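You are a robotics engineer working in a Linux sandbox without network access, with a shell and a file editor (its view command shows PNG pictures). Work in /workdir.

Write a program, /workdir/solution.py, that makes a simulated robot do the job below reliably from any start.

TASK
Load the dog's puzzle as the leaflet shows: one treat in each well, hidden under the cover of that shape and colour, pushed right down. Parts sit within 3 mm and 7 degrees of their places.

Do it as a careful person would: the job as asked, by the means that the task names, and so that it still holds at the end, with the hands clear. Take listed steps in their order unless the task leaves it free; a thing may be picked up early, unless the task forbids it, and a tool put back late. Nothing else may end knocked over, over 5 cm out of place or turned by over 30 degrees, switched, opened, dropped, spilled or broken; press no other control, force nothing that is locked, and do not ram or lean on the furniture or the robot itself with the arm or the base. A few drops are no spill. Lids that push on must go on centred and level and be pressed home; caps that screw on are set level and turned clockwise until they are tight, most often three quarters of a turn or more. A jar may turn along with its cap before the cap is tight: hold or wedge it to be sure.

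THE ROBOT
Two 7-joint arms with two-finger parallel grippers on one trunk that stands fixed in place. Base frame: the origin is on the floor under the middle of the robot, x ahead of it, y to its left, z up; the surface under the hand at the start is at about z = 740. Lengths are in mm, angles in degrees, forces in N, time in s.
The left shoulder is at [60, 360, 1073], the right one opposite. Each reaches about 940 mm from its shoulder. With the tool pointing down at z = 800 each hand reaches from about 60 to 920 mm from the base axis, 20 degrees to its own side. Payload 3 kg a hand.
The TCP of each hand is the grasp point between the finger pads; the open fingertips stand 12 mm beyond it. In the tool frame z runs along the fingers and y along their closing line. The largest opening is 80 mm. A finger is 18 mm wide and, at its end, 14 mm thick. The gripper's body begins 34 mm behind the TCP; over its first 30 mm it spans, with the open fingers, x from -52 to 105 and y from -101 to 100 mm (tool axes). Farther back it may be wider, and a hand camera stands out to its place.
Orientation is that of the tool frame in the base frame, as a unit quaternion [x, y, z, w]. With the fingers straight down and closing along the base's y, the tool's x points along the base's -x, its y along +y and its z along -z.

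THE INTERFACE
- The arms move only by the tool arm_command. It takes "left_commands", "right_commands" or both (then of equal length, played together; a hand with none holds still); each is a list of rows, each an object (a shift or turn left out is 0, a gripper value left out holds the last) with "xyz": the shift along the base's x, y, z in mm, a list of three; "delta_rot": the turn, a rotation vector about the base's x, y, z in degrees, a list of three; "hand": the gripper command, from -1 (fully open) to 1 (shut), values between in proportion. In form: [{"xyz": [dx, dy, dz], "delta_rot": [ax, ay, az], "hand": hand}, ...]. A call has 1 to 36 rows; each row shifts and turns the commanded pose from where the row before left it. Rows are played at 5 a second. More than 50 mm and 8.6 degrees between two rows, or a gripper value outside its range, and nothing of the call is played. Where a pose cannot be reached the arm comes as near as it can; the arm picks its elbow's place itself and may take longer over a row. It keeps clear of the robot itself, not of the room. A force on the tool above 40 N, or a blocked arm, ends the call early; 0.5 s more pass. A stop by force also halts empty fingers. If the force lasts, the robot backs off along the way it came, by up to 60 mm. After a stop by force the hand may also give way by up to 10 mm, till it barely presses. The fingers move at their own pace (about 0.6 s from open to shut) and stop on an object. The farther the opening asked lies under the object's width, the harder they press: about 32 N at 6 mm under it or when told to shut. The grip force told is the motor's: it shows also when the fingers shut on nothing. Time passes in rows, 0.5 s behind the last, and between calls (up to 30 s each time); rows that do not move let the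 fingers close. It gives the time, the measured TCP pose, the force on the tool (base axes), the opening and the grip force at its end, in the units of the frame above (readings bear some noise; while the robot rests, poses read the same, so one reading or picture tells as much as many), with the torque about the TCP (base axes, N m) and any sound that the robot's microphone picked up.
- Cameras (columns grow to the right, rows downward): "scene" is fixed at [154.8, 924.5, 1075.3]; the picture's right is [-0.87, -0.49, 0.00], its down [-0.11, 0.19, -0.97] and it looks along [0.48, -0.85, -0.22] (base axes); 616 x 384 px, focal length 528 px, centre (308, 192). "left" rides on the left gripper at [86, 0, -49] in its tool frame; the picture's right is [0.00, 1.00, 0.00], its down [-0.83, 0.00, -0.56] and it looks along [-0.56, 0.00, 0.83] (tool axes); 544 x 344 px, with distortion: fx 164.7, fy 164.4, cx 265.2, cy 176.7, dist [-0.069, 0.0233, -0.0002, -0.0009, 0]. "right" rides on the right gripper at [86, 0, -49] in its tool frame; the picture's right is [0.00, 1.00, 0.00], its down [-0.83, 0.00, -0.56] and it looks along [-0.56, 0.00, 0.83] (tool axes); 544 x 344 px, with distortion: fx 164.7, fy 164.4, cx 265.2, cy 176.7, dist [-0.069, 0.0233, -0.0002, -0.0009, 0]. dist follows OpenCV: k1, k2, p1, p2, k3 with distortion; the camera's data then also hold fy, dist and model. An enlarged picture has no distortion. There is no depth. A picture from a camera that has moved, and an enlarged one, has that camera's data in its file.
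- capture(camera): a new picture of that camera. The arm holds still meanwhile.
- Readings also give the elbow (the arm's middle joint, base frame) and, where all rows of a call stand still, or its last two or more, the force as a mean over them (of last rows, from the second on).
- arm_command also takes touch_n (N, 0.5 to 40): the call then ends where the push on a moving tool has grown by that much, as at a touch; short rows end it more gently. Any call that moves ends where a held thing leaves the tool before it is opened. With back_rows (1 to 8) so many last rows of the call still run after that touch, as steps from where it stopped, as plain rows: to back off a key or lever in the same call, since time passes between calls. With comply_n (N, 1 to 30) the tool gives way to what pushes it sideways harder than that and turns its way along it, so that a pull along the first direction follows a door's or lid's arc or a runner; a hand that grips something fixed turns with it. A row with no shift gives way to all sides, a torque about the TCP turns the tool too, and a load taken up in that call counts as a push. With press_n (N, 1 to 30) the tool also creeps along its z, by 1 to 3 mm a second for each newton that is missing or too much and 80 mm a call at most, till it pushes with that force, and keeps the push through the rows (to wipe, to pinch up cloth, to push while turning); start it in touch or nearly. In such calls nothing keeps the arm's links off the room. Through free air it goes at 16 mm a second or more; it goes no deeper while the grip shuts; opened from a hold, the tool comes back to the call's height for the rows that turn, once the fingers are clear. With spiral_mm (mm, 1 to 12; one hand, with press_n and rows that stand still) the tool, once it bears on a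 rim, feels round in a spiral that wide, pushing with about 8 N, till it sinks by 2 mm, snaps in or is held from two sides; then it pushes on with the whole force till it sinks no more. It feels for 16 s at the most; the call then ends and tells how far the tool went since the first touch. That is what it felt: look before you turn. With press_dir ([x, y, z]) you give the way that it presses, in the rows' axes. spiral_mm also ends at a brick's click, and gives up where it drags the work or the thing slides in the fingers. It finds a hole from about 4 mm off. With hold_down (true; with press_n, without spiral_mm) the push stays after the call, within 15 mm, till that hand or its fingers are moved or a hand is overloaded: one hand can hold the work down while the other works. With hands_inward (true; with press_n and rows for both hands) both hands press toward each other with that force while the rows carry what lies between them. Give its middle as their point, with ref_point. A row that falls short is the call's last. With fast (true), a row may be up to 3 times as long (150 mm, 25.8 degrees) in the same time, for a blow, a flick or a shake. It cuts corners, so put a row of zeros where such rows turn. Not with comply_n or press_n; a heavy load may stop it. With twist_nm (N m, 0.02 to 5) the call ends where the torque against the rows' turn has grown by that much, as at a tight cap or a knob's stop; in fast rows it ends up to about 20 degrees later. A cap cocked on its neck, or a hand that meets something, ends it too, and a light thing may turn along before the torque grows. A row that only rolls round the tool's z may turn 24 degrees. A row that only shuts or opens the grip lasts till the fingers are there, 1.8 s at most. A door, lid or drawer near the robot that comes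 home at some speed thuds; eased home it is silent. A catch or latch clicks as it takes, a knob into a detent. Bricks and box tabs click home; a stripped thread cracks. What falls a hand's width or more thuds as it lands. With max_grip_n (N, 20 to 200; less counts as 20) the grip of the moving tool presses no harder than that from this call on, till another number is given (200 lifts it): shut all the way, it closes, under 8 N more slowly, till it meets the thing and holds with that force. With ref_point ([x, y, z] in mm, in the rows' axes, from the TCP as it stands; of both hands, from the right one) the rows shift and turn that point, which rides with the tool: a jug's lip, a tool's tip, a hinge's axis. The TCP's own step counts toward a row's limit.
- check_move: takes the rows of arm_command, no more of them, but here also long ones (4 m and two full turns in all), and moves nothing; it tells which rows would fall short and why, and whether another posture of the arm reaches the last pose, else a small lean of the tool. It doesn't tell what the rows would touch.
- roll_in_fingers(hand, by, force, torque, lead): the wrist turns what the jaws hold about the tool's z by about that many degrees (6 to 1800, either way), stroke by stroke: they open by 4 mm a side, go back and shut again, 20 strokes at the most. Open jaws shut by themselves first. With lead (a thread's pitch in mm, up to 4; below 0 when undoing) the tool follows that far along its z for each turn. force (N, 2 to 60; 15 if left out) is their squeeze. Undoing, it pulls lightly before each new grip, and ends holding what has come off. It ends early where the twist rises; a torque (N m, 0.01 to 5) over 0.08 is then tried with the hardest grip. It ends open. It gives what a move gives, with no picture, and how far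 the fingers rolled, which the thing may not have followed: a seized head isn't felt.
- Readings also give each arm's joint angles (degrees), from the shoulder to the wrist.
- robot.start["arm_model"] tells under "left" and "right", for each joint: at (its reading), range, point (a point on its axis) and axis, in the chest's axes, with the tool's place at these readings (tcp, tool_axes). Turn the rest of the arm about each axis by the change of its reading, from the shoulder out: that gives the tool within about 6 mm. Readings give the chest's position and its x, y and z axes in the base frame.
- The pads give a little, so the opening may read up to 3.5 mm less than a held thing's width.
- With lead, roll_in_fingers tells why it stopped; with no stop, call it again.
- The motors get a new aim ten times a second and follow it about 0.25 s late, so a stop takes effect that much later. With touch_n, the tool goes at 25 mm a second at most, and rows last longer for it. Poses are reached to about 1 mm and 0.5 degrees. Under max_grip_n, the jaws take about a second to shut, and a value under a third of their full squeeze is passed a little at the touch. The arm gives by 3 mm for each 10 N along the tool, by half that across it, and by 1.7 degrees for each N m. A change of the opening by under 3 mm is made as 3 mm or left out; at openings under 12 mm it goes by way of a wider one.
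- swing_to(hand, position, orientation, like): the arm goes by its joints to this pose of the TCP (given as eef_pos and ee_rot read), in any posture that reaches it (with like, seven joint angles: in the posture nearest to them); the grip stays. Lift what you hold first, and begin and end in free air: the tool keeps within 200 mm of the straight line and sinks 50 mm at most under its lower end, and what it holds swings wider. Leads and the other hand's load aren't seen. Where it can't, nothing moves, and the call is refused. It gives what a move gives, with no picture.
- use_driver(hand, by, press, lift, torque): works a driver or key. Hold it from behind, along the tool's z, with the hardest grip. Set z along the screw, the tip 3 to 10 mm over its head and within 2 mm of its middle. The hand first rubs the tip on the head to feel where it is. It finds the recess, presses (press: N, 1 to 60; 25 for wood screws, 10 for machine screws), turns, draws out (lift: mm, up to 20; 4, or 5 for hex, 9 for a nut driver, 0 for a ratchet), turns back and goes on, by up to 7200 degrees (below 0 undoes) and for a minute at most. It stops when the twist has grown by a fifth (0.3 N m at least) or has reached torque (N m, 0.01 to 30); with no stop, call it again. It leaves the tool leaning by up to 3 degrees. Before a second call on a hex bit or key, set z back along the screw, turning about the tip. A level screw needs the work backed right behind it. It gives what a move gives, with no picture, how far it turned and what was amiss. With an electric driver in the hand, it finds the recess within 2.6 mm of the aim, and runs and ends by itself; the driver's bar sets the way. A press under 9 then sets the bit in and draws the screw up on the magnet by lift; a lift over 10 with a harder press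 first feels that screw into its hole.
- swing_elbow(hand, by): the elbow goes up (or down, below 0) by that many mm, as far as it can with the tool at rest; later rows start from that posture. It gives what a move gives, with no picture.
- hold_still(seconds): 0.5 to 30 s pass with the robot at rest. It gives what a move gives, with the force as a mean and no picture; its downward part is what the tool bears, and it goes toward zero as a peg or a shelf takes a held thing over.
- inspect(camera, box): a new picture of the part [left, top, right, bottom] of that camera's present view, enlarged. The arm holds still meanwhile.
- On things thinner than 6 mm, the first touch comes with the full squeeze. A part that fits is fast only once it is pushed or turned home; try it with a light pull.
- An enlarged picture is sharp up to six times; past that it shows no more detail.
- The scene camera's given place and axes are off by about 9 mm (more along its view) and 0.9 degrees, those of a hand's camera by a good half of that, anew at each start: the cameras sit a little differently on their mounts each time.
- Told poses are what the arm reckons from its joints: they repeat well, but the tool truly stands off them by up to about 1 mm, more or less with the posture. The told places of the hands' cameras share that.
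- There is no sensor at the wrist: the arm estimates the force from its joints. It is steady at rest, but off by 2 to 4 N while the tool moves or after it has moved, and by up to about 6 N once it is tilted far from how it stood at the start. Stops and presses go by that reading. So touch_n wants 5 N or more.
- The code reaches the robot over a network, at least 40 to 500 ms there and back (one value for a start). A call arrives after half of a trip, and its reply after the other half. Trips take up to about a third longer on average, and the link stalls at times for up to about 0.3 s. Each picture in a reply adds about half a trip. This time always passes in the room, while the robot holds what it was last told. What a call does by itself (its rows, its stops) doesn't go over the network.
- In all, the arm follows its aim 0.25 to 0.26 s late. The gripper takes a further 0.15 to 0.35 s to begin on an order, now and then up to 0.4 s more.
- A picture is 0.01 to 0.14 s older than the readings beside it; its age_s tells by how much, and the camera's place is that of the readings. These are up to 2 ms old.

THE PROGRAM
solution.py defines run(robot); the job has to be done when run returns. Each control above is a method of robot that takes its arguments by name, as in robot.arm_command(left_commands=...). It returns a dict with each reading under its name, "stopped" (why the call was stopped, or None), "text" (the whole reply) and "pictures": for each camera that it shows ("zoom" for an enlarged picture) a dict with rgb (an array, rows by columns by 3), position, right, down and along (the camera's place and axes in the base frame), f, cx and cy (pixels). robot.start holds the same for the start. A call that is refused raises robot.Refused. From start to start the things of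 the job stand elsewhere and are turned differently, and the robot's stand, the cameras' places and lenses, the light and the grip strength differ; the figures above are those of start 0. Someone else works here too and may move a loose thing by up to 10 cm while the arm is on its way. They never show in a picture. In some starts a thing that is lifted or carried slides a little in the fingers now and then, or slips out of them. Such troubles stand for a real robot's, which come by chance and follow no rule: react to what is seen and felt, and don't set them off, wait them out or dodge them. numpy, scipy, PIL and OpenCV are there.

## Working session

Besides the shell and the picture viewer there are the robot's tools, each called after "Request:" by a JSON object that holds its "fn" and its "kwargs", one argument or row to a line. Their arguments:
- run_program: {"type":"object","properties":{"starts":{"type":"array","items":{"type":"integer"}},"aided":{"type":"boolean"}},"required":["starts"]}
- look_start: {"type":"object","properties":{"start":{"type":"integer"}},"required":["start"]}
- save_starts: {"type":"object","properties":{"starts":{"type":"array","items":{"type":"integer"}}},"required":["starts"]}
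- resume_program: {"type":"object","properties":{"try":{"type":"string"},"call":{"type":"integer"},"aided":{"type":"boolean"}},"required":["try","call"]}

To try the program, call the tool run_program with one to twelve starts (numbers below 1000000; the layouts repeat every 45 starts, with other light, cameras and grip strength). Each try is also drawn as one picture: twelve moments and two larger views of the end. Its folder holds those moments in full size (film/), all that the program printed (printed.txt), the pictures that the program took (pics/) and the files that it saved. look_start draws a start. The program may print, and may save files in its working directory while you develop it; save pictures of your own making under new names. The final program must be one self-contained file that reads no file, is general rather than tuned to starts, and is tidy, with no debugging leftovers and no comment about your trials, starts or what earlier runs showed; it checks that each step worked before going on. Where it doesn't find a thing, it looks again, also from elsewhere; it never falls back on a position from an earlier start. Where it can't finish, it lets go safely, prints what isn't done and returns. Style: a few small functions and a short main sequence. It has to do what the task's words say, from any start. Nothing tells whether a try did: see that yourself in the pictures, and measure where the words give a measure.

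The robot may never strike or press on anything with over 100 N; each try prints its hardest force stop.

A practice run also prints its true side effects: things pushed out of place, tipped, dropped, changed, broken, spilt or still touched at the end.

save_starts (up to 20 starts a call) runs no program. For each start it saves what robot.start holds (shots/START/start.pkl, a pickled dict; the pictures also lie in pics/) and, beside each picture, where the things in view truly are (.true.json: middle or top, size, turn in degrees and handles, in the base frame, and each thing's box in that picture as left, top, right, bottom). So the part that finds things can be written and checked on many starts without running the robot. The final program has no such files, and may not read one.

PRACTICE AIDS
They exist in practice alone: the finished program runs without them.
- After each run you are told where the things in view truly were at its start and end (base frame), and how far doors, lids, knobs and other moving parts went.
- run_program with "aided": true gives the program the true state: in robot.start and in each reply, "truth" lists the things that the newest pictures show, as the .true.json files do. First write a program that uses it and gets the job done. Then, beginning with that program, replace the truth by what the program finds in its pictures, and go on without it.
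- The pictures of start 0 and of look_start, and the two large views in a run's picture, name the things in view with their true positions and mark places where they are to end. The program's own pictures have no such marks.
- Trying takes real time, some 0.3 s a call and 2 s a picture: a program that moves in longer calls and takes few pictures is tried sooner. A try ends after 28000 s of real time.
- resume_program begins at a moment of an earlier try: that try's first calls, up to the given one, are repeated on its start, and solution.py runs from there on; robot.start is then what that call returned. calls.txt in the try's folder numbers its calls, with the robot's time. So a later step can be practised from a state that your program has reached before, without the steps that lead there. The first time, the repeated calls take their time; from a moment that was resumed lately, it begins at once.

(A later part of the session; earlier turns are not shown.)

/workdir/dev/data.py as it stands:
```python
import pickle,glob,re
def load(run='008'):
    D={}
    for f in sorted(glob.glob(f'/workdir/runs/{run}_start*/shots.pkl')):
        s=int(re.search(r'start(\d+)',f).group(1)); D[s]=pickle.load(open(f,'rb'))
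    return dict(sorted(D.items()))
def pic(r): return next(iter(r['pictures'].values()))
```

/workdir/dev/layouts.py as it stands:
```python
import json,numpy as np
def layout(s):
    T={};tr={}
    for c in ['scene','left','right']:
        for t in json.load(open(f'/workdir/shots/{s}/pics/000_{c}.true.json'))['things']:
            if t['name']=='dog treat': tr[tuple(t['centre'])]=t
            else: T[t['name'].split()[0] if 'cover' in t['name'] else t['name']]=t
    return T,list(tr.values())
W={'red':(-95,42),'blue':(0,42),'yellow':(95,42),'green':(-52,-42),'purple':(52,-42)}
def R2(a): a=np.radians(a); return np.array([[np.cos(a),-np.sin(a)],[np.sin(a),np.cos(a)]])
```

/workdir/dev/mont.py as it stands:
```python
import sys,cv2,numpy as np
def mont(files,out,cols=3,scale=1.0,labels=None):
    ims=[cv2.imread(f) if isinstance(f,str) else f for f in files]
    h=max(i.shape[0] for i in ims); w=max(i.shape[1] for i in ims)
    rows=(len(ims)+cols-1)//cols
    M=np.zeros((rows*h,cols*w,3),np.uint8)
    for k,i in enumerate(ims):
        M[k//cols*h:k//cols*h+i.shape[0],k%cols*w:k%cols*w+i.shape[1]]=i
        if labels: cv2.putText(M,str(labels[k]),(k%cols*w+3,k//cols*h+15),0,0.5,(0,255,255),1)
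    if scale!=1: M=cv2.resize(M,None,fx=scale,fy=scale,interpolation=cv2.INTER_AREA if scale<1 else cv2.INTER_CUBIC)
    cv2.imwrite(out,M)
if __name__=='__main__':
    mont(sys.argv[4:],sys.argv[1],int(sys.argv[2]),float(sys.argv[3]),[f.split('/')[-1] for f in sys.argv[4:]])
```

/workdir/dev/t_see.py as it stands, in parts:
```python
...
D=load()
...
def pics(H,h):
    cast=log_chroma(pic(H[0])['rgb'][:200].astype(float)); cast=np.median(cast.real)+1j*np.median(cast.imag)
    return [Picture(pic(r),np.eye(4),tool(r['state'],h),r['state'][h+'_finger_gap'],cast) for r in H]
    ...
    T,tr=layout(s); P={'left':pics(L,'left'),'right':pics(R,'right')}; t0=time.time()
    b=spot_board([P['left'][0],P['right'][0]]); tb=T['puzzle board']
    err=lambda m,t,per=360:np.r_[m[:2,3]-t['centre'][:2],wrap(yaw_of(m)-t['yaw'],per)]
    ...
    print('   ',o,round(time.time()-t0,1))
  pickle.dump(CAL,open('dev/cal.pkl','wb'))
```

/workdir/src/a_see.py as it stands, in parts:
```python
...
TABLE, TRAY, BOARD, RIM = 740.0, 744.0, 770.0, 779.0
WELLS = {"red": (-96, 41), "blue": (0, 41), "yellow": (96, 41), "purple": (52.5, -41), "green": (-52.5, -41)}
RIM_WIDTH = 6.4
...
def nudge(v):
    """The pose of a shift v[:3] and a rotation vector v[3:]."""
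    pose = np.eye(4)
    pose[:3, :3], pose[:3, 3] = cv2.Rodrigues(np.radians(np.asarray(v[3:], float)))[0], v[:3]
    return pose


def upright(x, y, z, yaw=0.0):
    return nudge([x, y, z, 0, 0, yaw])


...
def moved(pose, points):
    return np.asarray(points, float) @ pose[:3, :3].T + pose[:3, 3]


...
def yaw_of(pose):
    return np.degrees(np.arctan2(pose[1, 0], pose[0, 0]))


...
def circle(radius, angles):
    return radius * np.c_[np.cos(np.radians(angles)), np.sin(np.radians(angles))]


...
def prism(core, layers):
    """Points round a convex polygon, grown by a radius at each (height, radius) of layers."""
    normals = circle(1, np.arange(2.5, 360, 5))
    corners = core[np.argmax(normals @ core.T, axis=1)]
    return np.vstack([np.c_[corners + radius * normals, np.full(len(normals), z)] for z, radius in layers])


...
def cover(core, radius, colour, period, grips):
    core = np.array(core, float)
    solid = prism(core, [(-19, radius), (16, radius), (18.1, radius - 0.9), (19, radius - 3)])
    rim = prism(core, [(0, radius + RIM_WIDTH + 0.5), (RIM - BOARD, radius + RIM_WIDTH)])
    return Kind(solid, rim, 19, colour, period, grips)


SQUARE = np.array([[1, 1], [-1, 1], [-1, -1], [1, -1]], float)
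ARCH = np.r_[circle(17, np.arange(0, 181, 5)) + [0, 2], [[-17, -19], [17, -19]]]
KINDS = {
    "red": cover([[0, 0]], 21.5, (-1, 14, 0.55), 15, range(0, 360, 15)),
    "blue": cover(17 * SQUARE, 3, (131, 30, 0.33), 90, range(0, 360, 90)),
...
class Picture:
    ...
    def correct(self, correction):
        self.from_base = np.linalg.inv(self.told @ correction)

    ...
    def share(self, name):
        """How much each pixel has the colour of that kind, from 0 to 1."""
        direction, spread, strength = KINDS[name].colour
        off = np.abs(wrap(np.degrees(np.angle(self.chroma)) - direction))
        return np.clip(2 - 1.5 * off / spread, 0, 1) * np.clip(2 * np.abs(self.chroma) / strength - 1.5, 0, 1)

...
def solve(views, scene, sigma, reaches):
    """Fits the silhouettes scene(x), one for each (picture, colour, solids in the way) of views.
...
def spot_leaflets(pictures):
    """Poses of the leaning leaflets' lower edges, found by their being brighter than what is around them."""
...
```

```bash
cd /workdir; cat > dev/bundle.py <<'E'
import sys; sys.path[:0]=['dev','src']
from t_see import *
import a_see
CAL=pickle.load(open('dev/cal.pkl','rb'))
CORE={'red':np.zeros((1,2)),'blue':17*SQUARE,'yellow':circle(20.8,np.arange(0,360,60)),'purple':ARCH,'green':np.array([[8.,0],[-8,0]])}
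RAD={'red':21.5,'blue':3,'yellow':3,'purple':3,'green':19.5}
N=list(WELLS)
out=[]
for s,(L,R) in D.items():
    T,tr=layout(s); P=pics(R,'right'); c,b=CAL[s,'right']; tb=T['puzzle board']
    b=upright(*tb['centre'][:2],BOARD,tb['yaw'])
    order=['red','blue','yellow','green','purple']
    pairs=list(product(P[5:10:2],N)); cov=list(zip(P[11::2],order))
    def scene(x):
        mount=np.linalg.inv(c@nudge(x[:6])); pose=b@upright(x[6],x[7],0,x[8]); o=[]
        for p,n in pairs:
            i=N.index(n); r=RAD[n]+RIM_WIDTH+x[9+i]
            pts=prism(CORE[n],[(0,r+.5+x[14]),(9+x[15],r)])+[*(np.array(WELLS[n])+x[16+2*i:18+2*i]),0]
            o.append(moved(mount@np.linalg.inv(p.told)@pose,pts))
        for p,n in cov:
            i=N.index(n); r=RAD[n]+x[26+i]; h=x[31]
            pts=prism(CORE[n],[(-19,r+x[32]),(16+h,r),(18.1+h,r-.9),(19+h,r-3)])
            v=x[33+3*i:36+3*i]
            o.append(moved(mount@np.linalg.inv(p.told)@upright(T[n]['centre'][0]+v[0],T[n]['centre'][1]+v[1],759,T[n]['yaw']+v[2]),pts))
        return o
    sig=[5,5,5,.5,.5,.3,.7,.7,.4]+[1]*5+[1,1]+[1.]*10+[1]*5+[1,1]+[.7,.7,.5]*5
    x,m,v=solve([(p,n,()) for p,n in pairs+cov],scene,sig,[8,5,3,2,2])
    print(s,x[:6],x[6:9],'rim',x[9:16],'cov',x[26:33],round(m.mean(),2)); print('    ',x[16:26],x[33:]); out.append(x)
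out=np.array(out); 
for nm,sl in dict(rimr=slice(9,14),rimtaper_h=slice(14,16),wells=slice(16,26),covr=slice(26,31),h_taper=slice(31,33),pos=slice(33,48)).items(): print(nm,out[:,sl].mean(0),out[:,sl].std(0))
E
time python3 dev/bundle.py
```

```text
1 [-0.06 -0.48  1.37 -0.04  0.04 -0.17] [ 0.12 -0.48  0.1 ] rim [-1.39 -0.15 -0.16  0.04 -0.21 -0.35  0.41] cov [-0.15  0.01 -0.04 -0.09 -0.15 -0.17 -0.28] 0.91
     [ 0.69  0.38  0.03 -0.48 -0.73 -0.26 -0.37  0.3   0.62 -0.93] [ 0.83 -0.4   0.01  0.54 -0.43  0.05  0.36  0.04 -0.03  0.55 -0.43 -0.07  0.01 -0.3   0.04]
5 [-0.2  -0.07  1.32  0.01  0.    0.03] [-0.09 -0.32 -0.3 ] rim [-1.45 -0.1  -0.27 -0.05 -0.21 -0.39  0.68] cov [-0.07  0.17  0.09 -0.09  0.02 -0.31 -0.35] 0.9
     [ 0.58  0.81  0.01 -0.56 -0.79 -0.41 -0.46  0.27  0.48 -0.75] [ 0.55  0.62  0.    0.78  0.21  0.03 -0.1   0.55 -0.01  0.7   0.4  -0.05 -0.48  0.63 -0.03]
9 [-0.16 -1.02  1.55 -0.14  0.21 -0.59] [ 0.39 -0.96 -0.04] rim [-1.62 -0.14 -0.26 -0.06 -0.24 -0.35  0.7 ] cov [-0.11  0.06  0.01 -0.09  0.02  0.11 -0.47] 0.9
     [ 1.01  0.37  0.12 -0.85 -0.64 -0.57 -0.27  0.1   0.58 -1.01] [ 0.86 -0.39  0.    0.92 -0.74  0.    0.02 -1.03 -0.04  0.78 -0.78 -0.04  0.2  -1.4   0.03]
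10 [ 0.26 -0.42  1.48 -0.08 -0.12  0.11] [ 0.35 -0.36  0.4 ] rim [-0.46 -0.17 -0.31 -0.22 -0.37 -0.34  0.98] cov [-0.04  0.12  0.03 -0.12  0.01 -0.01 -0.37] 0.94
     [ 1.   -0.44  0.08 -0.33 -0.88 -0.17 -0.21  0.69  0.72 -0.47] [-0.11 -0.09 -0.   -0.07 -0.34  0.1   0.89  0.04  0.01  0.26  0.51  0.06  0.17 -0.08  0.07]
14 [-0.51 -0.82  2.14 -0.07  0.12 -0.18] [ 0.39 -0.31 -0.19] rim [-0.64 -0.26 -0.15 -0.1  -0.25 -0.32  0.32] cov [-0.17 -0.08 -0.05 -0.14 -0.11 -0.2  -0.51] 0.9
     [ 1.47  0.04  0.32 -0.37 -0.91 -0.73 -0.55  0.59  0.47 -0.16] [ 0.29 -0.18 -0.    0.77  0.1   0.03  0.7   0.24 -0.01  0.2   0.02  0.    0.02  0.68  0.11]
15 [-0.41 -0.06  1.1  -0.02  0.01  0.12] [-1.33 -0.85  0.22] rim [-0.5  -0.17 -0.27 -0.09 -0.26 -0.33  0.82] cov [-0.13  0.11 -0.02  0.03  0.04 -0.09 -0.28] 0.96
     [ 0.24 -0.56 -0.64 -0.46 -1.3  -0.41 -0.89  0.41 -0.14 -0.69] [-0.15  0.99 -0.    0.23  1.17 -0.11 -0.05  0.71 -0.03  0.53  1.12  0.   -0.22  0.95 -0.11]
20 [-0.38 -1.    2.24 -0.1   0.1  -0.17] [ 0.48  0.43 -0.43] rim [-0.57 -0.33 -0.48 -0.38 -0.51  0.01  0.56] cov [-0.17 -0.23 -0.19 -0.15 -0.19 -0.09 -0.51] 0.94
     [ 1.45  0.17  0.19 -0.05 -0.96 -0.3  -0.53  0.89  0.82  0.17] [ 0.87 -0.12  0.    0.52  0.34  0.01  0.06  0.28 -0.04  0.39 -0.1  -0.03  0.7   0.82  0.06]
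25 [-0.37 -0.74  1.08 -0.12  0.08 -0.09] [ 0.1  -0.66 -0.24] rim [-0.43 -0.11 -0.27 -0.19 -0.29 -0.14  0.7 ] cov [-0.03  0.15 -0.03 -0.01  0.   -0.14 -0.35] 0.96
     [ 0.83 -0.12  0.14 -0.37 -0.63 -0.58 -0.39  0.25  0.27 -0.52] [ 0.37  0.84 -0.    1.38  0.11 -0.07 -0.02  0.71 -0.06 -0.24  0.22 -0.01  0.05  0.23 -0.09]
30 [ 0.23  1.25 -0.18  0.15 -0.18  0.43] [ 0.5   0.11 -0.53] rim [-0.95  0.08  0.12  0.25  0.06 -0.44  0.51] cov [-0.08 -0.11 -0.01  0.    0.03  0.54 -0.3 ] 0.9
     [ 0.66  1.02  0.21 -0.    0.22 -0.22 -0.07  0.11  0.01 -0.68] [-0.1   0.6  -0.    1.49  0.21  0.   -0.21  0.51  0.01 -0.7   0.02 -0.07 -0.38  1.3  -0.12]
34 [-0.   -0.59  1.36 -0.08  0.03 -0.2 ] [-0.48  0.17  0.03] rim [-0.46 -0.21 -0.4  -0.23 -0.34 -0.13  0.7 ] cov [-0.14  0.07 -0.01 -0.12 -0.05 -0.15 -0.37] 0.92
     [ 0.36 -0.03 -0.2  -0.13 -0.94 -0.24 -0.46  0.92  0.26 -0.18] [ 0.49 -0.84  0.    1.25 -0.78 -0.09  0.7  -0.57 -0.01 -0.17 -0.06  0.04 -0.46  0.23 -0.08]
35 [-0.05 -0.58  1.24 -0.11  0.06 -0.25] [ 0.11 -0.27 -0.13] rim [-0.38 -0.18 -0.24 -0.19 -0.28 -0.37  0.95] cov [-0.11  0.22  0.16 -0.11  0.12 -0.34 -0.27] 0.91
     [ 0.89 -0.17  0.11 -0.29 -0.79 -0.27 -0.4   0.5   0.41 -0.34] [ 0.3   0.44 -0.01  0.06 -0.55 -0.05  0.8  -0.56 -0.02 -0.25  0.12  0.07  0.33 -0.31  0.02]
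38 [ 0.13 -0.55  1.86 -0.07  0.02 -0.27] [ 0.53 -0.54 -0.2 ] rim [-0.85 -0.28 -0.25 -0.02 -0.27 -0.45  0.65] cov [-0.09 -0.02 -0.04 -0.07  0.    0.17 -0.68] 0.92
     [ 1.19 -0.17  0.22 -0.43 -0.56 -0.48 -0.4   0.41  0.64 -0.42] [ 0.89  0.15  0.01  0.23 -0.28  0.01  0.74 -0.3   0.03  0.52 -0.5   0.04  0.25 -0.64 -0.12]
rimr [-0.81 -0.17 -0.25 -0.1  -0.26] [0.42 0.1  0.14 0.15 0.13]
rimtaper_h [-0.3   0.67] [0.13 0.19]
wells [ 0.86  0.11  0.05 -0.36 -0.74 -0.39 -0.42  0.45  0.43 -0.5 ] [0.37 0.45 0.24 0.22 0.34 0.17 0.19 0.26 0.27 0.33]
covr [-0.11  0.04 -0.01 -0.08 -0.02] [0.05 0.13 0.08 0.06 0.09]
h_taper [-0.06 -0.4 ] [0.23 0.12]
pos [ 0.42  0.13  0.    0.67 -0.08 -0.01  0.32  0.05 -0.02  0.21  0.05 -0.    0.02  0.18 -0.02] [0.38 0.54 0.   0.49 0.53 0.06 0.4  0.54 0.03 0.44 0.48 0.05 0.34 0.73 0.08]
real	0m21.372s
user	0m25.977s
sys	0m0.924s
```

```bash
cd /workdir; sed -i 's/^WELLS = .*/WELLS = {"red": (-95, 41), "blue": (0, 41), "yellow": (95, 41), "purple": (52, -40.5), "green": (-52, -41)}/; s/^RIM_WIDTH = .*/RIM_WIDTH = 6.1/' src/a_see.py
sed -i 's/(0, radius + RIM_WIDTH + 0.5), (RIM - BOARD, radius + RIM_WIDTH)/(0, radius + RIM_WIDTH), (RIM - BOARD, radius + RIM_WIDTH)/' src/a_see.py
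cat > dev/v1.py <<'E'
import sys; sys.path[:0]=['dev','src']
from t_see import *
from mont import mont
CAL=pickle.load(open('dev/cal.pkl','rb'))
ims=[]
for s in [9,1,10]:
    P=pics(D[s][1],'right'); p=P[5]
    ims.append(p.rgb[...,::-1].astype(np.uint8)); ims.append(np.dstack([(p.share('red')*255).astype(np.uint8),(p.share('treat')*255).astype(np.uint8),(p.share('yellow')*255).astype(np.uint8)])[...,[2,1,0]])
mont(ims,'dev/m.png',2)
E
python3 dev/v1.py; python3 dev/t_see.py
```

```text
1 rough [-6. -3.  1.] left [1.62 0.55 3.48] [ 0.49 -0.49 -0.  ] [-1.52 -0.34  0.18] 0.93 right [1.23 6.11 7.19] [-0.04  0.3   0.29] [ 0.26 -1.34  0.14] 0.88 1.1
     r[ 1.2 -0.9  1.9] 0.82 b[ 0.2 -1.  -0.2] 0.99 y[ 0.7 -0.3 -0.9] 1.00 g[ 0.5 -0.6 -0.8] 1.00 p[ 0.9 -0.8 -0.6] 1.00 1.8
5 rough [-3. -1. -1.] left [-2.84 -3.94 -0.53] [0.36 0.02 0.12] [-0.42 -1.7  -0.28] 0.93 right [1.65 4.26 0.69] [-0.35  0.03  0.12] [-0.49 -0.95 -0.13] 0.87 1.0
     r[ 0.7  0.6 -5.2] 0.97 b[0.6 0.3 0.1] 1.00 y[-0.3  0.4 -0.3] 0.89 g[-0.5  0.7 -1.9] 1.00 p[-0.1  0.9 -2.2] 0.91 1.7
9 rough [ -1. -13.  -1.] left [ 7.31  0.52 -4.72] [-0.3   0.4   0.07] [-0.35 -0.16  0.26] 0.94 right [-2.41  4.35 -6.96] [-0.21  0.2   0.18] [ 1.35 -2.35 -0.54] 0.87 0.9
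     r[ 1.7 -1.4  2.2] 1.00 b[ 0.8 -2.9  0.7] 1.00 y[ 0.7 -1.8 -1.2] 1.00 g[ 0.8 -2.2 -0.6] 1.00 p[ 1.6 -2.  -0.4] 1.00 1.5
10 rough [1. 3. 2.] left [-2.7  -1.98 -0.53] [ 0.27 -0.32 -0.05] [-0.18  1.27  0.88] 0.92 right [2.14 3.71 2.57] [-0.16  0.05  0.28] [-1.02  0.75  0.86] 0.92 0.9
     r[-0.1 -0.1  3.4] 0.99 b[-0.3 -0.4  0.6] 1.00 y[ 0.9 -0.   0.2] 1.00 g[ 0.2 -0.1  0.1] 1.00 p[0.2 0.6 1.7] 0.91 1.6
14 rough [4. 3. 0.] left [ -1.51   3.85 -10.02] [0.58 0.3  0.19] [-0.09 -1.58 -0.15] 0.91 right [ 0.96 -4.16  7.65] [-0.13  0.05  0.14] [ 1.07 -0.16 -0.56] 0.84 0.8
     r[ 1.1 -0.3 -7. ] 0.99 b[ 2.1 -0.5 -0.1] 0.98 y[ 1.4  0.1 -0.6] 0.96 g[0.8 0.7 0.7] 1.00 p[ 1.1 -0.  -0.4] 1.00 1.4
15 rough [-2.  6.  0.] left [-4.41  3.7   2.09] [0.41 0.14 0.2 ] [-1.26 -0.58  0.75] 0.92 right [-4.25 -3.56  6.84] [-0.05  0.15 -0.09] [-1.88  1.64  0.46] 0.94 0.9
     r[ 0.   1.1 -6.8] 0.97 b[ 0.1  1.4 -0.4] 0.99 y[-0.   0.8  0.1] 0.96 g[-0.1  1.1 -0.4] 0.99 p[0.5 1.3 0.2] 1.00 1.5
20 rough [-3.  5. -1.] left [-0.34  0.99 -4.95] [0.18 0.2  0.01] [-0.64 -0.69 -0.37] 0.9 right [-2.2   1.83 11.58] [ 0.35 -0.21  0.34] [ 0.87 -0.57 -0.69] 0.93 0.9
     r[ 2.7 -0.5  3.6] 0.98 b[1.7 0.2 0.6] 0.96 y[ 1.1  0.3 -0.7] 0.96 g[ 1.7  0.9 -0.9] 1.00 p[ 1.3 -0.1 -0.6] 1.00 1.5
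25 rough [-4. -4. -0.] left [2.51 0.6  8.17] [0.43 0.07 0.03] [ 0.76  0.56 -0.31] 0.91 right [0.84 4.93 0.64] [-0.22 -0.04  0.15] [-0.5   0.74 -0.34] 0.94 0.9
     r[0.8 0.8 5.1] 1.00 b[ 1.1  0.  -0.1] 1.00 y[0.4 0.7 0.2] 1.00 g[0.4 0.2 0.8] 1.00 p[ 0.2  0.2 -0.4] 1.00 1.5
30 rough [-2. -4. -2.] left [-2.22  2.42  3.49] [-0.09 -0.02 -0.02] [ 1.36 -0.63 -0.37] 0.93 right [  3.18   1.37 -11.31] [0.06 0.51 0.82] [-0.59 -0.45  0.01] 0.82 1.0
     r[-0.3  0.5  4.8] 0.93 b[ 0.4  2.3 -0.7] 0.94 y[-0.5  0.4  0.6] 0.99 g[-0.7  1.2  1.1] 0.96 p[-1.1 -0.1 -0.5] 1.00 1.6
34 rough [-1. -5.  1.] left [ 0.55 -4.46  9.02] [ 0.16 -0.3   0.15] [ 0.7   0.86 -0.3 ] 0.91 right [ 1.54  1.86 -0.89] [0.26 0.05 0.94] [ 0.57  0.06 -0.05] 0.89 0.9
     r[ 0.9 -1.2 -5.9] 0.99 b[ 1.4 -1.3 -0.3] 1.00 y[ 1.1 -0.9 -0.1] 1.00 g[-0.1 -0.1  0.6] 1.00 p[ 0.1 -0.4  0.8] 0.97 1.5
35 rough [ 0.  3. -1.] left [-6.4   1.37  6.52] [ 0.17  0.02 -0.22] [ 0.74  1.35 -0.02] 0.93 right [ 2.75 -1.83 -2.17] [ 0.24 -0.11 -0.02] [ 0.18  0.28 -0.25] 0.89 0.9
     r[0.2 0.2 1.9] 0.75 b[-0.2 -0.7 -0.3] 0.99 y[ 0.7 -0.7 -0.4] 1.00 g[ 0.2 -0.5 -0.1] 1.00 p[-0.6 -0.2  1. ] 0.84 1.5
38 rough [ 0.  0. -1.] left [-3.21  2.99 -1.61] [ 0.47 -0.06  0.01] [-1.48 -0.86 -0.52] 0.94 right [ 2.35 -0.01 -4.02] [ 0.17 -0.35 -0.1 ] [ 0.85 -1.22 -0.42] 0.89 0.9
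     r[ 2.1 -0.7 -3. ] 0.93 b[ 0.8 -0.9 -0.6] 0.87 y[ 1.4 -0.9  0.3] 0.91 g[ 0.9 -1.1 -0.4] 1.00 p[ 1.5 -0.9 -0.7] 1.00 1.5
```

View /workdir/dev/m.png

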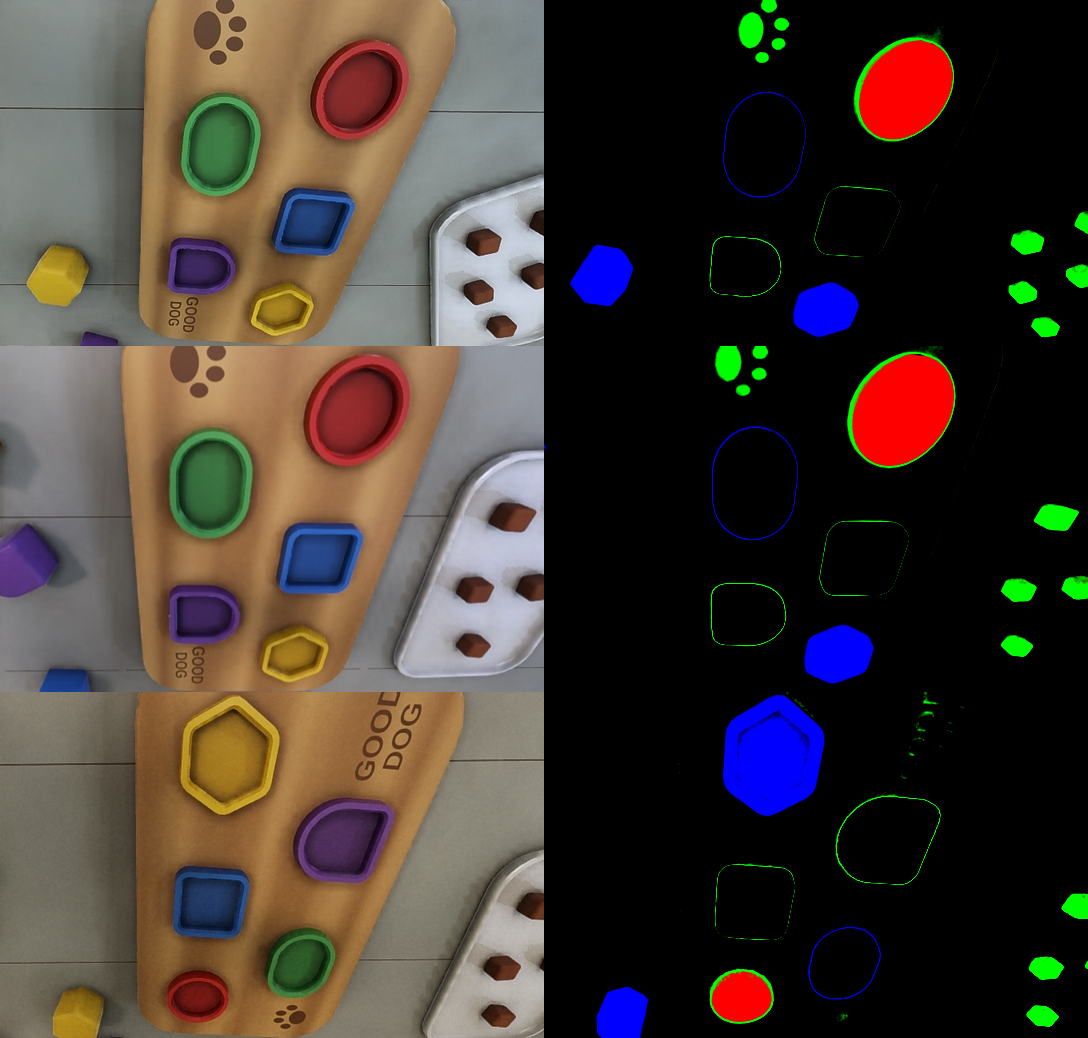

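```bash
cd /workdir; sed -i 's/(-1, 14, 0.55)/(-8, 22, 0.6)/' src/a_see.py; python3 dev/t_see.py; python3 dev/bundle.py | tail -6
```

```text
1 rough [-6. -3.  1.] left [1.31 0.63 3.5 ] [ 0.49 -0.43  0.01] [-1.45 -0.38  0.21] 0.95 right [1.46 6.3  7.28] [-0.01  0.25  0.32] [ 0.33 -1.43  0.18] 0.94 1.1
     r[ 1.2 -0.9 -5.2] 0.84 b[ 0.2 -1.1 -0.3] 0.99 y[ 0.8 -0.2 -1. ] 1.00 g[ 0.6 -0.5 -0.9] 1.00 p[ 1.  -0.7 -0.6] 1.00 1.7
5 rough [-3. -1. -1.] left [-3.14 -3.92 -0.53] [0.35 0.08 0.13] [-0.36 -1.73 -0.24] 0.96 right [1.81 4.37 0.7 ] [-0.34  0.02  0.06] [-0.57 -0.96  0.  ] 0.93 0.9
     r[0.8 0.7 6.9] 0.95 b[0.7 0.4 0.1] 1.00 y[-0.2  0.5  0.7] 0.89 g[-0.5  0.8 -1.7] 1.00 p[ 0.   1.1 -2.3] 0.90 1.6
9 rough [ -1. -13.  -1.] left [ 6.95  0.54 -4.7 ] [-0.31  0.47  0.1 ] [-0.27 -0.19  0.28] 0.96 right [-2.14  4.44 -6.88] [-0.2   0.18  0.09] [ 1.18 -2.34 -0.39] 0.93 0.9
     r[ 1.8 -1.1 -3.4] 0.99 b[ 0.8 -2.6  0.9] 1.00 y[ 0.8 -1.6 -1.1] 1.00 g[ 0.9 -2.  -0.6] 1.00 p[ 1.7 -1.7 -0.3] 1.00 1.7
10 rough [-2.  3.  2.] left [-2.84 -1.75 -0.55] [ 0.31 -0.3  -0.03] [-0.23  1.25  0.85] 0.97 right [1.96 3.86 2.61] [-0.13  0.08  0.3 ] [-1.01  0.7   0.82] 0.94 0.9
     r[-0.  -0.3  5.4] 0.97 b[-0.2 -0.5  0.6] 1.00 y[ 0.9 -0.2  0.1] 1.00 g[ 0.2 -0.2  0.2] 1.00 p[0.2 0.5 1.7] 0.91 1.4
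14 rough [1. 0. 0.] left [-1.36  4.14 -9.95] [0.63 0.25 0.22] [-0.04 -1.57 -0.21] 0.93 right [ 1.15 -4.12  7.93] [-0.13  0.01  0.15] [ 1.07 -0.3  -0.52] 0.9 0.9
     r[ 1.2 -0.2  5.3] 0.97 b[ 2.1 -0.5 -0.4] 0.96 y[ 1.5  0.2 -0.6] 0.96 g[ 0.8  0.7 -0.7] 1.00 p[ 1.2  0.  -0.5] 1.00 1.6
15 rough [-2.  6.  0.] left [-4.16  3.92  2.13] [0.46 0.09 0.19] [-1.29 -0.62  0.77] 0.96 right [-4.28 -3.66  6.89] [-0.07  0.16 -0.1 ] [-1.93  1.63  0.48] 0.96 1.0
     r[0.  1.1 6.4] 0.94 b[ 0.1  1.4 -0.4] 0.99 y[-0.1  0.8  0.2] 0.96 g[-0.1  1.1 -0.3] 0.99 p[0.5 1.3 0.2] 1.00 1.7
20 rough [-3.  5. -1.] left [-0.12  0.97 -5.  ] [ 0.17  0.16 -0.01] [-0.66 -0.75 -0.33] 0.96 right [-2.14  1.82 11.59] [ 0.35 -0.21  0.31] [ 0.82 -0.56 -0.66] 0.96 0.9
     r[ 2.7 -0.4  4.9] 0.98 b[1.7 0.3 0.8] 0.95 y[ 1.1  0.3 -0.6] 0.96 g[ 1.7  0.9 -0.9] 1.00 p[ 1.3 -0.1 -0.6] 1.00 1.6
25 rough [-4. -4. -0.] left [2.58 1.11 8.3 ] [0.55 0.05 0.03] [ 0.7   0.53 -0.34] 0.97 right [0.81 5.   0.7 ] [-0.2  -0.04  0.16] [-0.47  0.69 -0.38] 0.95 0.9
     r[0.9 0.8 4.2] 1.00 b[ 1.1 -0.1 -0. ] 1.00 y[0.4 0.7 0.2] 1.00 g[0.5 0.1 0.8] 1.00 p[ 0.2  0.1 -0.4] 0.99 1.6
30 rough [-2. -4. -2.] left [-2.41  2.55  3.55] [-0.07  0.01  0.01] [ 1.43 -0.66 -0.38] 0.96 right [  3.65   1.63 -11.06] [0.11 0.41 0.9 ] [-0.52 -0.59 -0.04] 0.88 1.0
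     r[-0.1  0.7 -1.1] 0.88 b[ 0.1  2.  -1. ] 0.92 y[-0.3  0.6  0.5] 0.99 g[-0.5  1.4  1.1] 0.88 p[-0.9  0.  -0.6] 0.99 1.6
34 rough [-1. -2.  1.] left [ 0.59 -4.44  8.94] [ 0.14 -0.31  0.15] [ 0.63  0.86 -0.27] 0.97 right [ 1.55  2.09 -0.78] [0.31 0.04 0.95] [ 0.57  0.04 -0.04] 0.92 1.0
     r[ 0.9 -1.2 -5.2] 0.97 b[ 1.3 -1.4 -0.2] 0.97 y[ 1.2 -0.9 -0.1] 1.00 g[-0.  -0.1  0.6] 1.00 p[ 0.2 -0.5  1.1] 0.97 1.6
35 rough [ 0.  3. -1.] left [-6.69  1.83  6.66] [ 0.29  0.08 -0.2 ] [ 0.69  1.33 -0.04] 0.95 right [ 2.1  -1.87 -2.08] [ 0.25  0.01 -0.05] [ 0.06  0.18 -0.24] 0.92 1.0
     r[0.  0.1 4.7] 0.80 b[-0.2 -1.  -0.2] 0.99 y[ 0.6 -1.  -0.4] 1.00 g[ 0.2 -0.8  0. ] 1.00 p[-0.7 -0.5  1.2] 0.84 1.6
38 rough [ 0.  0. -1.] left [-3.21  2.93 -1.6 ] [ 0.45 -0.05  0.01] [-1.45 -0.88 -0.49] 0.98 right [ 2.59  0.18 -3.9 ] [ 0.2  -0.39 -0.09] [ 0.83 -1.26 -0.4 ] 0.95 0.9
     r[ 2.  -0.7 -5.2] 0.86 b[ 0.8 -0.8 -0.6] 0.87 y[ 1.5 -0.7  0.3] 0.91 g[ 1.  -1.  -0.5] 1.00 p[ 1.6 -0.8 -0.7] 1.00 1.6
rimr [-0.02  0.01 -0.06  0.08 -0.07] [0.09 0.09 0.12 0.13 0.12]
rimtaper_h [-0.1   0.63] [0.09 0.2 ]
wells [ 0.   -0.26  0.07 -0.25  0.16 -0.32  0.02  0.15 -0.03 -0.28] [0.37 0.33 0.25 0.21 0.37 0.18 0.2  0.24 0.26 0.24]
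covr [-0.17 -0.   -0.04 -0.12 -0.06] [0.04 0.13 0.08 0.06 0.09]
h_taper [-0.2  -0.36] [0.24 0.12]
pos [ 0.34  0.16  0.    0.54 -0.07  0.    0.29  0.08 -0.02  0.16  0.08 -0.   -0.01  0.2  -0.02] [0.36 0.54 0.   0.48 0.56 0.06 0.39 0.57 0.03 0.43 0.49 0.04 0.33 0.76 0.08]
```

```bash
cd /workdir; cat > dev/t_spot.py <<'E'
import sys; sys.path[:0]=['dev','src']
from t_see import *
CAL=pickle.load(open('dev/cal.pkl','rb'))
for s,(L,R) in D.items():
    T,tr=layout(s); P={'left':pics(L,'left'),'right':pics(R,'right')}
    for h in P:
        for p in P[h]: p.correct(CAL[s,h][0])
    if s==1: print([ (k,t['size']) for k,t in T.items()]); print({k:v for k,v in P['left'][5].shot.items() if k!='rgb'},{k:v for k,v in P['left'][4].shot.items() if k!='rgb'})
    t0=time.time(); W=[P['left'][0],P['left'][3],P['right'][0],P['right'][3]]
    ls=spot_leaflets(W)
    print(s,[np.r_[l[:2,3],yaw_of(l)] for l in ls],round(time.time()-t0,1),[(k,t['centre'],t['yaw'],t['size']) for k,t in T.items() if 'leaf' in k or 'sheet' in k or 'card' in k])
E
python3 dev/t_spot.py; python3 - <<'E'
import sys; sys.path[:0]=['/workdir/dev']
from layouts import *
import collections
c=collections.Counter()
for s in range(40): c.update(layout(s)[0].keys())
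print(c)
E
```

```text
[('puzzle board', [300.0, 190.0, 39.0]), ('red', [43.0, 43.0, 38.0]), ('blue', [40.0, 40.0, 38.0]), ('yellow', [48.0, 42.0, 38.0]), ('green', [55.0, 39.0, 38.0]), ('purple', [40.0, 44.0, 38.0]), ('feeder', [149.0, 149.0, 29.0]), ('treat plate', [130.0, 220.0, 12.0]), ('ant moat', [50.0, 50.0, 26.0]), ('hanger rod', [27.0, 26.0, 110.0]), ('puzzle leaflet', [420.0, 193.0, 265.0])]
{'position': array([622.5, 156. , 999.2]), 'right': array([-0.,  1.,  0.]), 'down': array([ 0.83, -0.  ,  0.56]), 'along': array([ 0.56,  0.  , -0.83]), 'f': 273.3, 'cx': 272.5, 'cy': 309.2, 'age_s': 0.014} {'position': array([622.8, 156. , 999.6]), 'right': array([-0.,  1.,  0.]), 'down': array([ 0.83, -0.  ,  0.56]), 'along': array([ 0.56,  0.  , -0.83]), 'f': 164.7, 'cx': 265.2, 'cy': 176.7, 'fy': 164.4, 'dist': array([-0.07,  0.02, -0.  , -0.  ,  0.  ]), 'model': 'radial', 'age_s': 0.027}
1 [array([928.,  99.,  -6.]), array([ 934., -579.,    0.])] 2.1 [('puzzle leaflet', [1026.0, 91.0, 873.0], -96.0, [420.0, 193.0, 265.0])]
5 [array([877., 243.,   0.]), array([ 877., -576.,    0.])] 1.9 []
9 [array([943., 276.,   2.]), array([ 934., -480.,   -2.])] 1.7 []
10 [array([826., 129.,  -2.]), array([1087., -291.,    0.]), array([ 835., -633.,   -2.])] 1.8 []
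14 [array([781., 201.,   2.]), array([ 841., -534.,    0.]), array([1096., -204.,   -2.])] 1.8 [('puzzle leaflet', [876.0, 208.0, 873.0], -88.0, [420.0, 193.0, 265.0])]
15 [array([790., 114.,   0.]), array([ 838., -531.,    0.])] 1.7 [('puzzle leaflet', [885.0, 114.0, 873.0], -91.0, [420.0, 193.0, 265.0])]
20 [array([868., 192.,   0.]), array([ 886., -528.,    0.])] 1.7 []
25 [array([805., 180.,   6.]), array([ 835., -630.,    0.]), array([1093., -309.,   -2.])] 1.7 [('puzzle leaflet', [899.0, 195.0, 873.0], -85.0, [420.0, 193.0, 265.0])]
30 [array([832., 378.,  -4.]), array([ 835., -435.,    0.])] 1.7 []
34 [array([835., 285.,   2.]), array([ 832., -525.,    2.])] 1.7 [('puzzle leaflet', [930.0, 291.0, 873.0], -87.0, [420.0, 193.0, 265.0])]
35 [array([844.,  57.,   4.]), array([ 832., -681.,   -2.])] 1.8 [('puzzle leaflet', [944.0, 61.0, 873.0], -86.0, [420.0, 193.0, 265.0])]
38 [array([904.,  78.,   8.]), array([ 931., -633.,   -2.])] 1.7 [('puzzle leaflet', [1004.0, 91.0, 873.0], -82.0, [420.0, 193.0, 265.0])]
Counter({'puzzle board': 40, 'red': 40, 'blue': 40, 'yellow': 40, 'green': 40, 'purple': 40, 'feeder': 40, 'treat plate': 36, 'ant moat': 33, 'hanger rod': 28, 'puzzle leaflet': 18, 'nectar dish': 17})
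```

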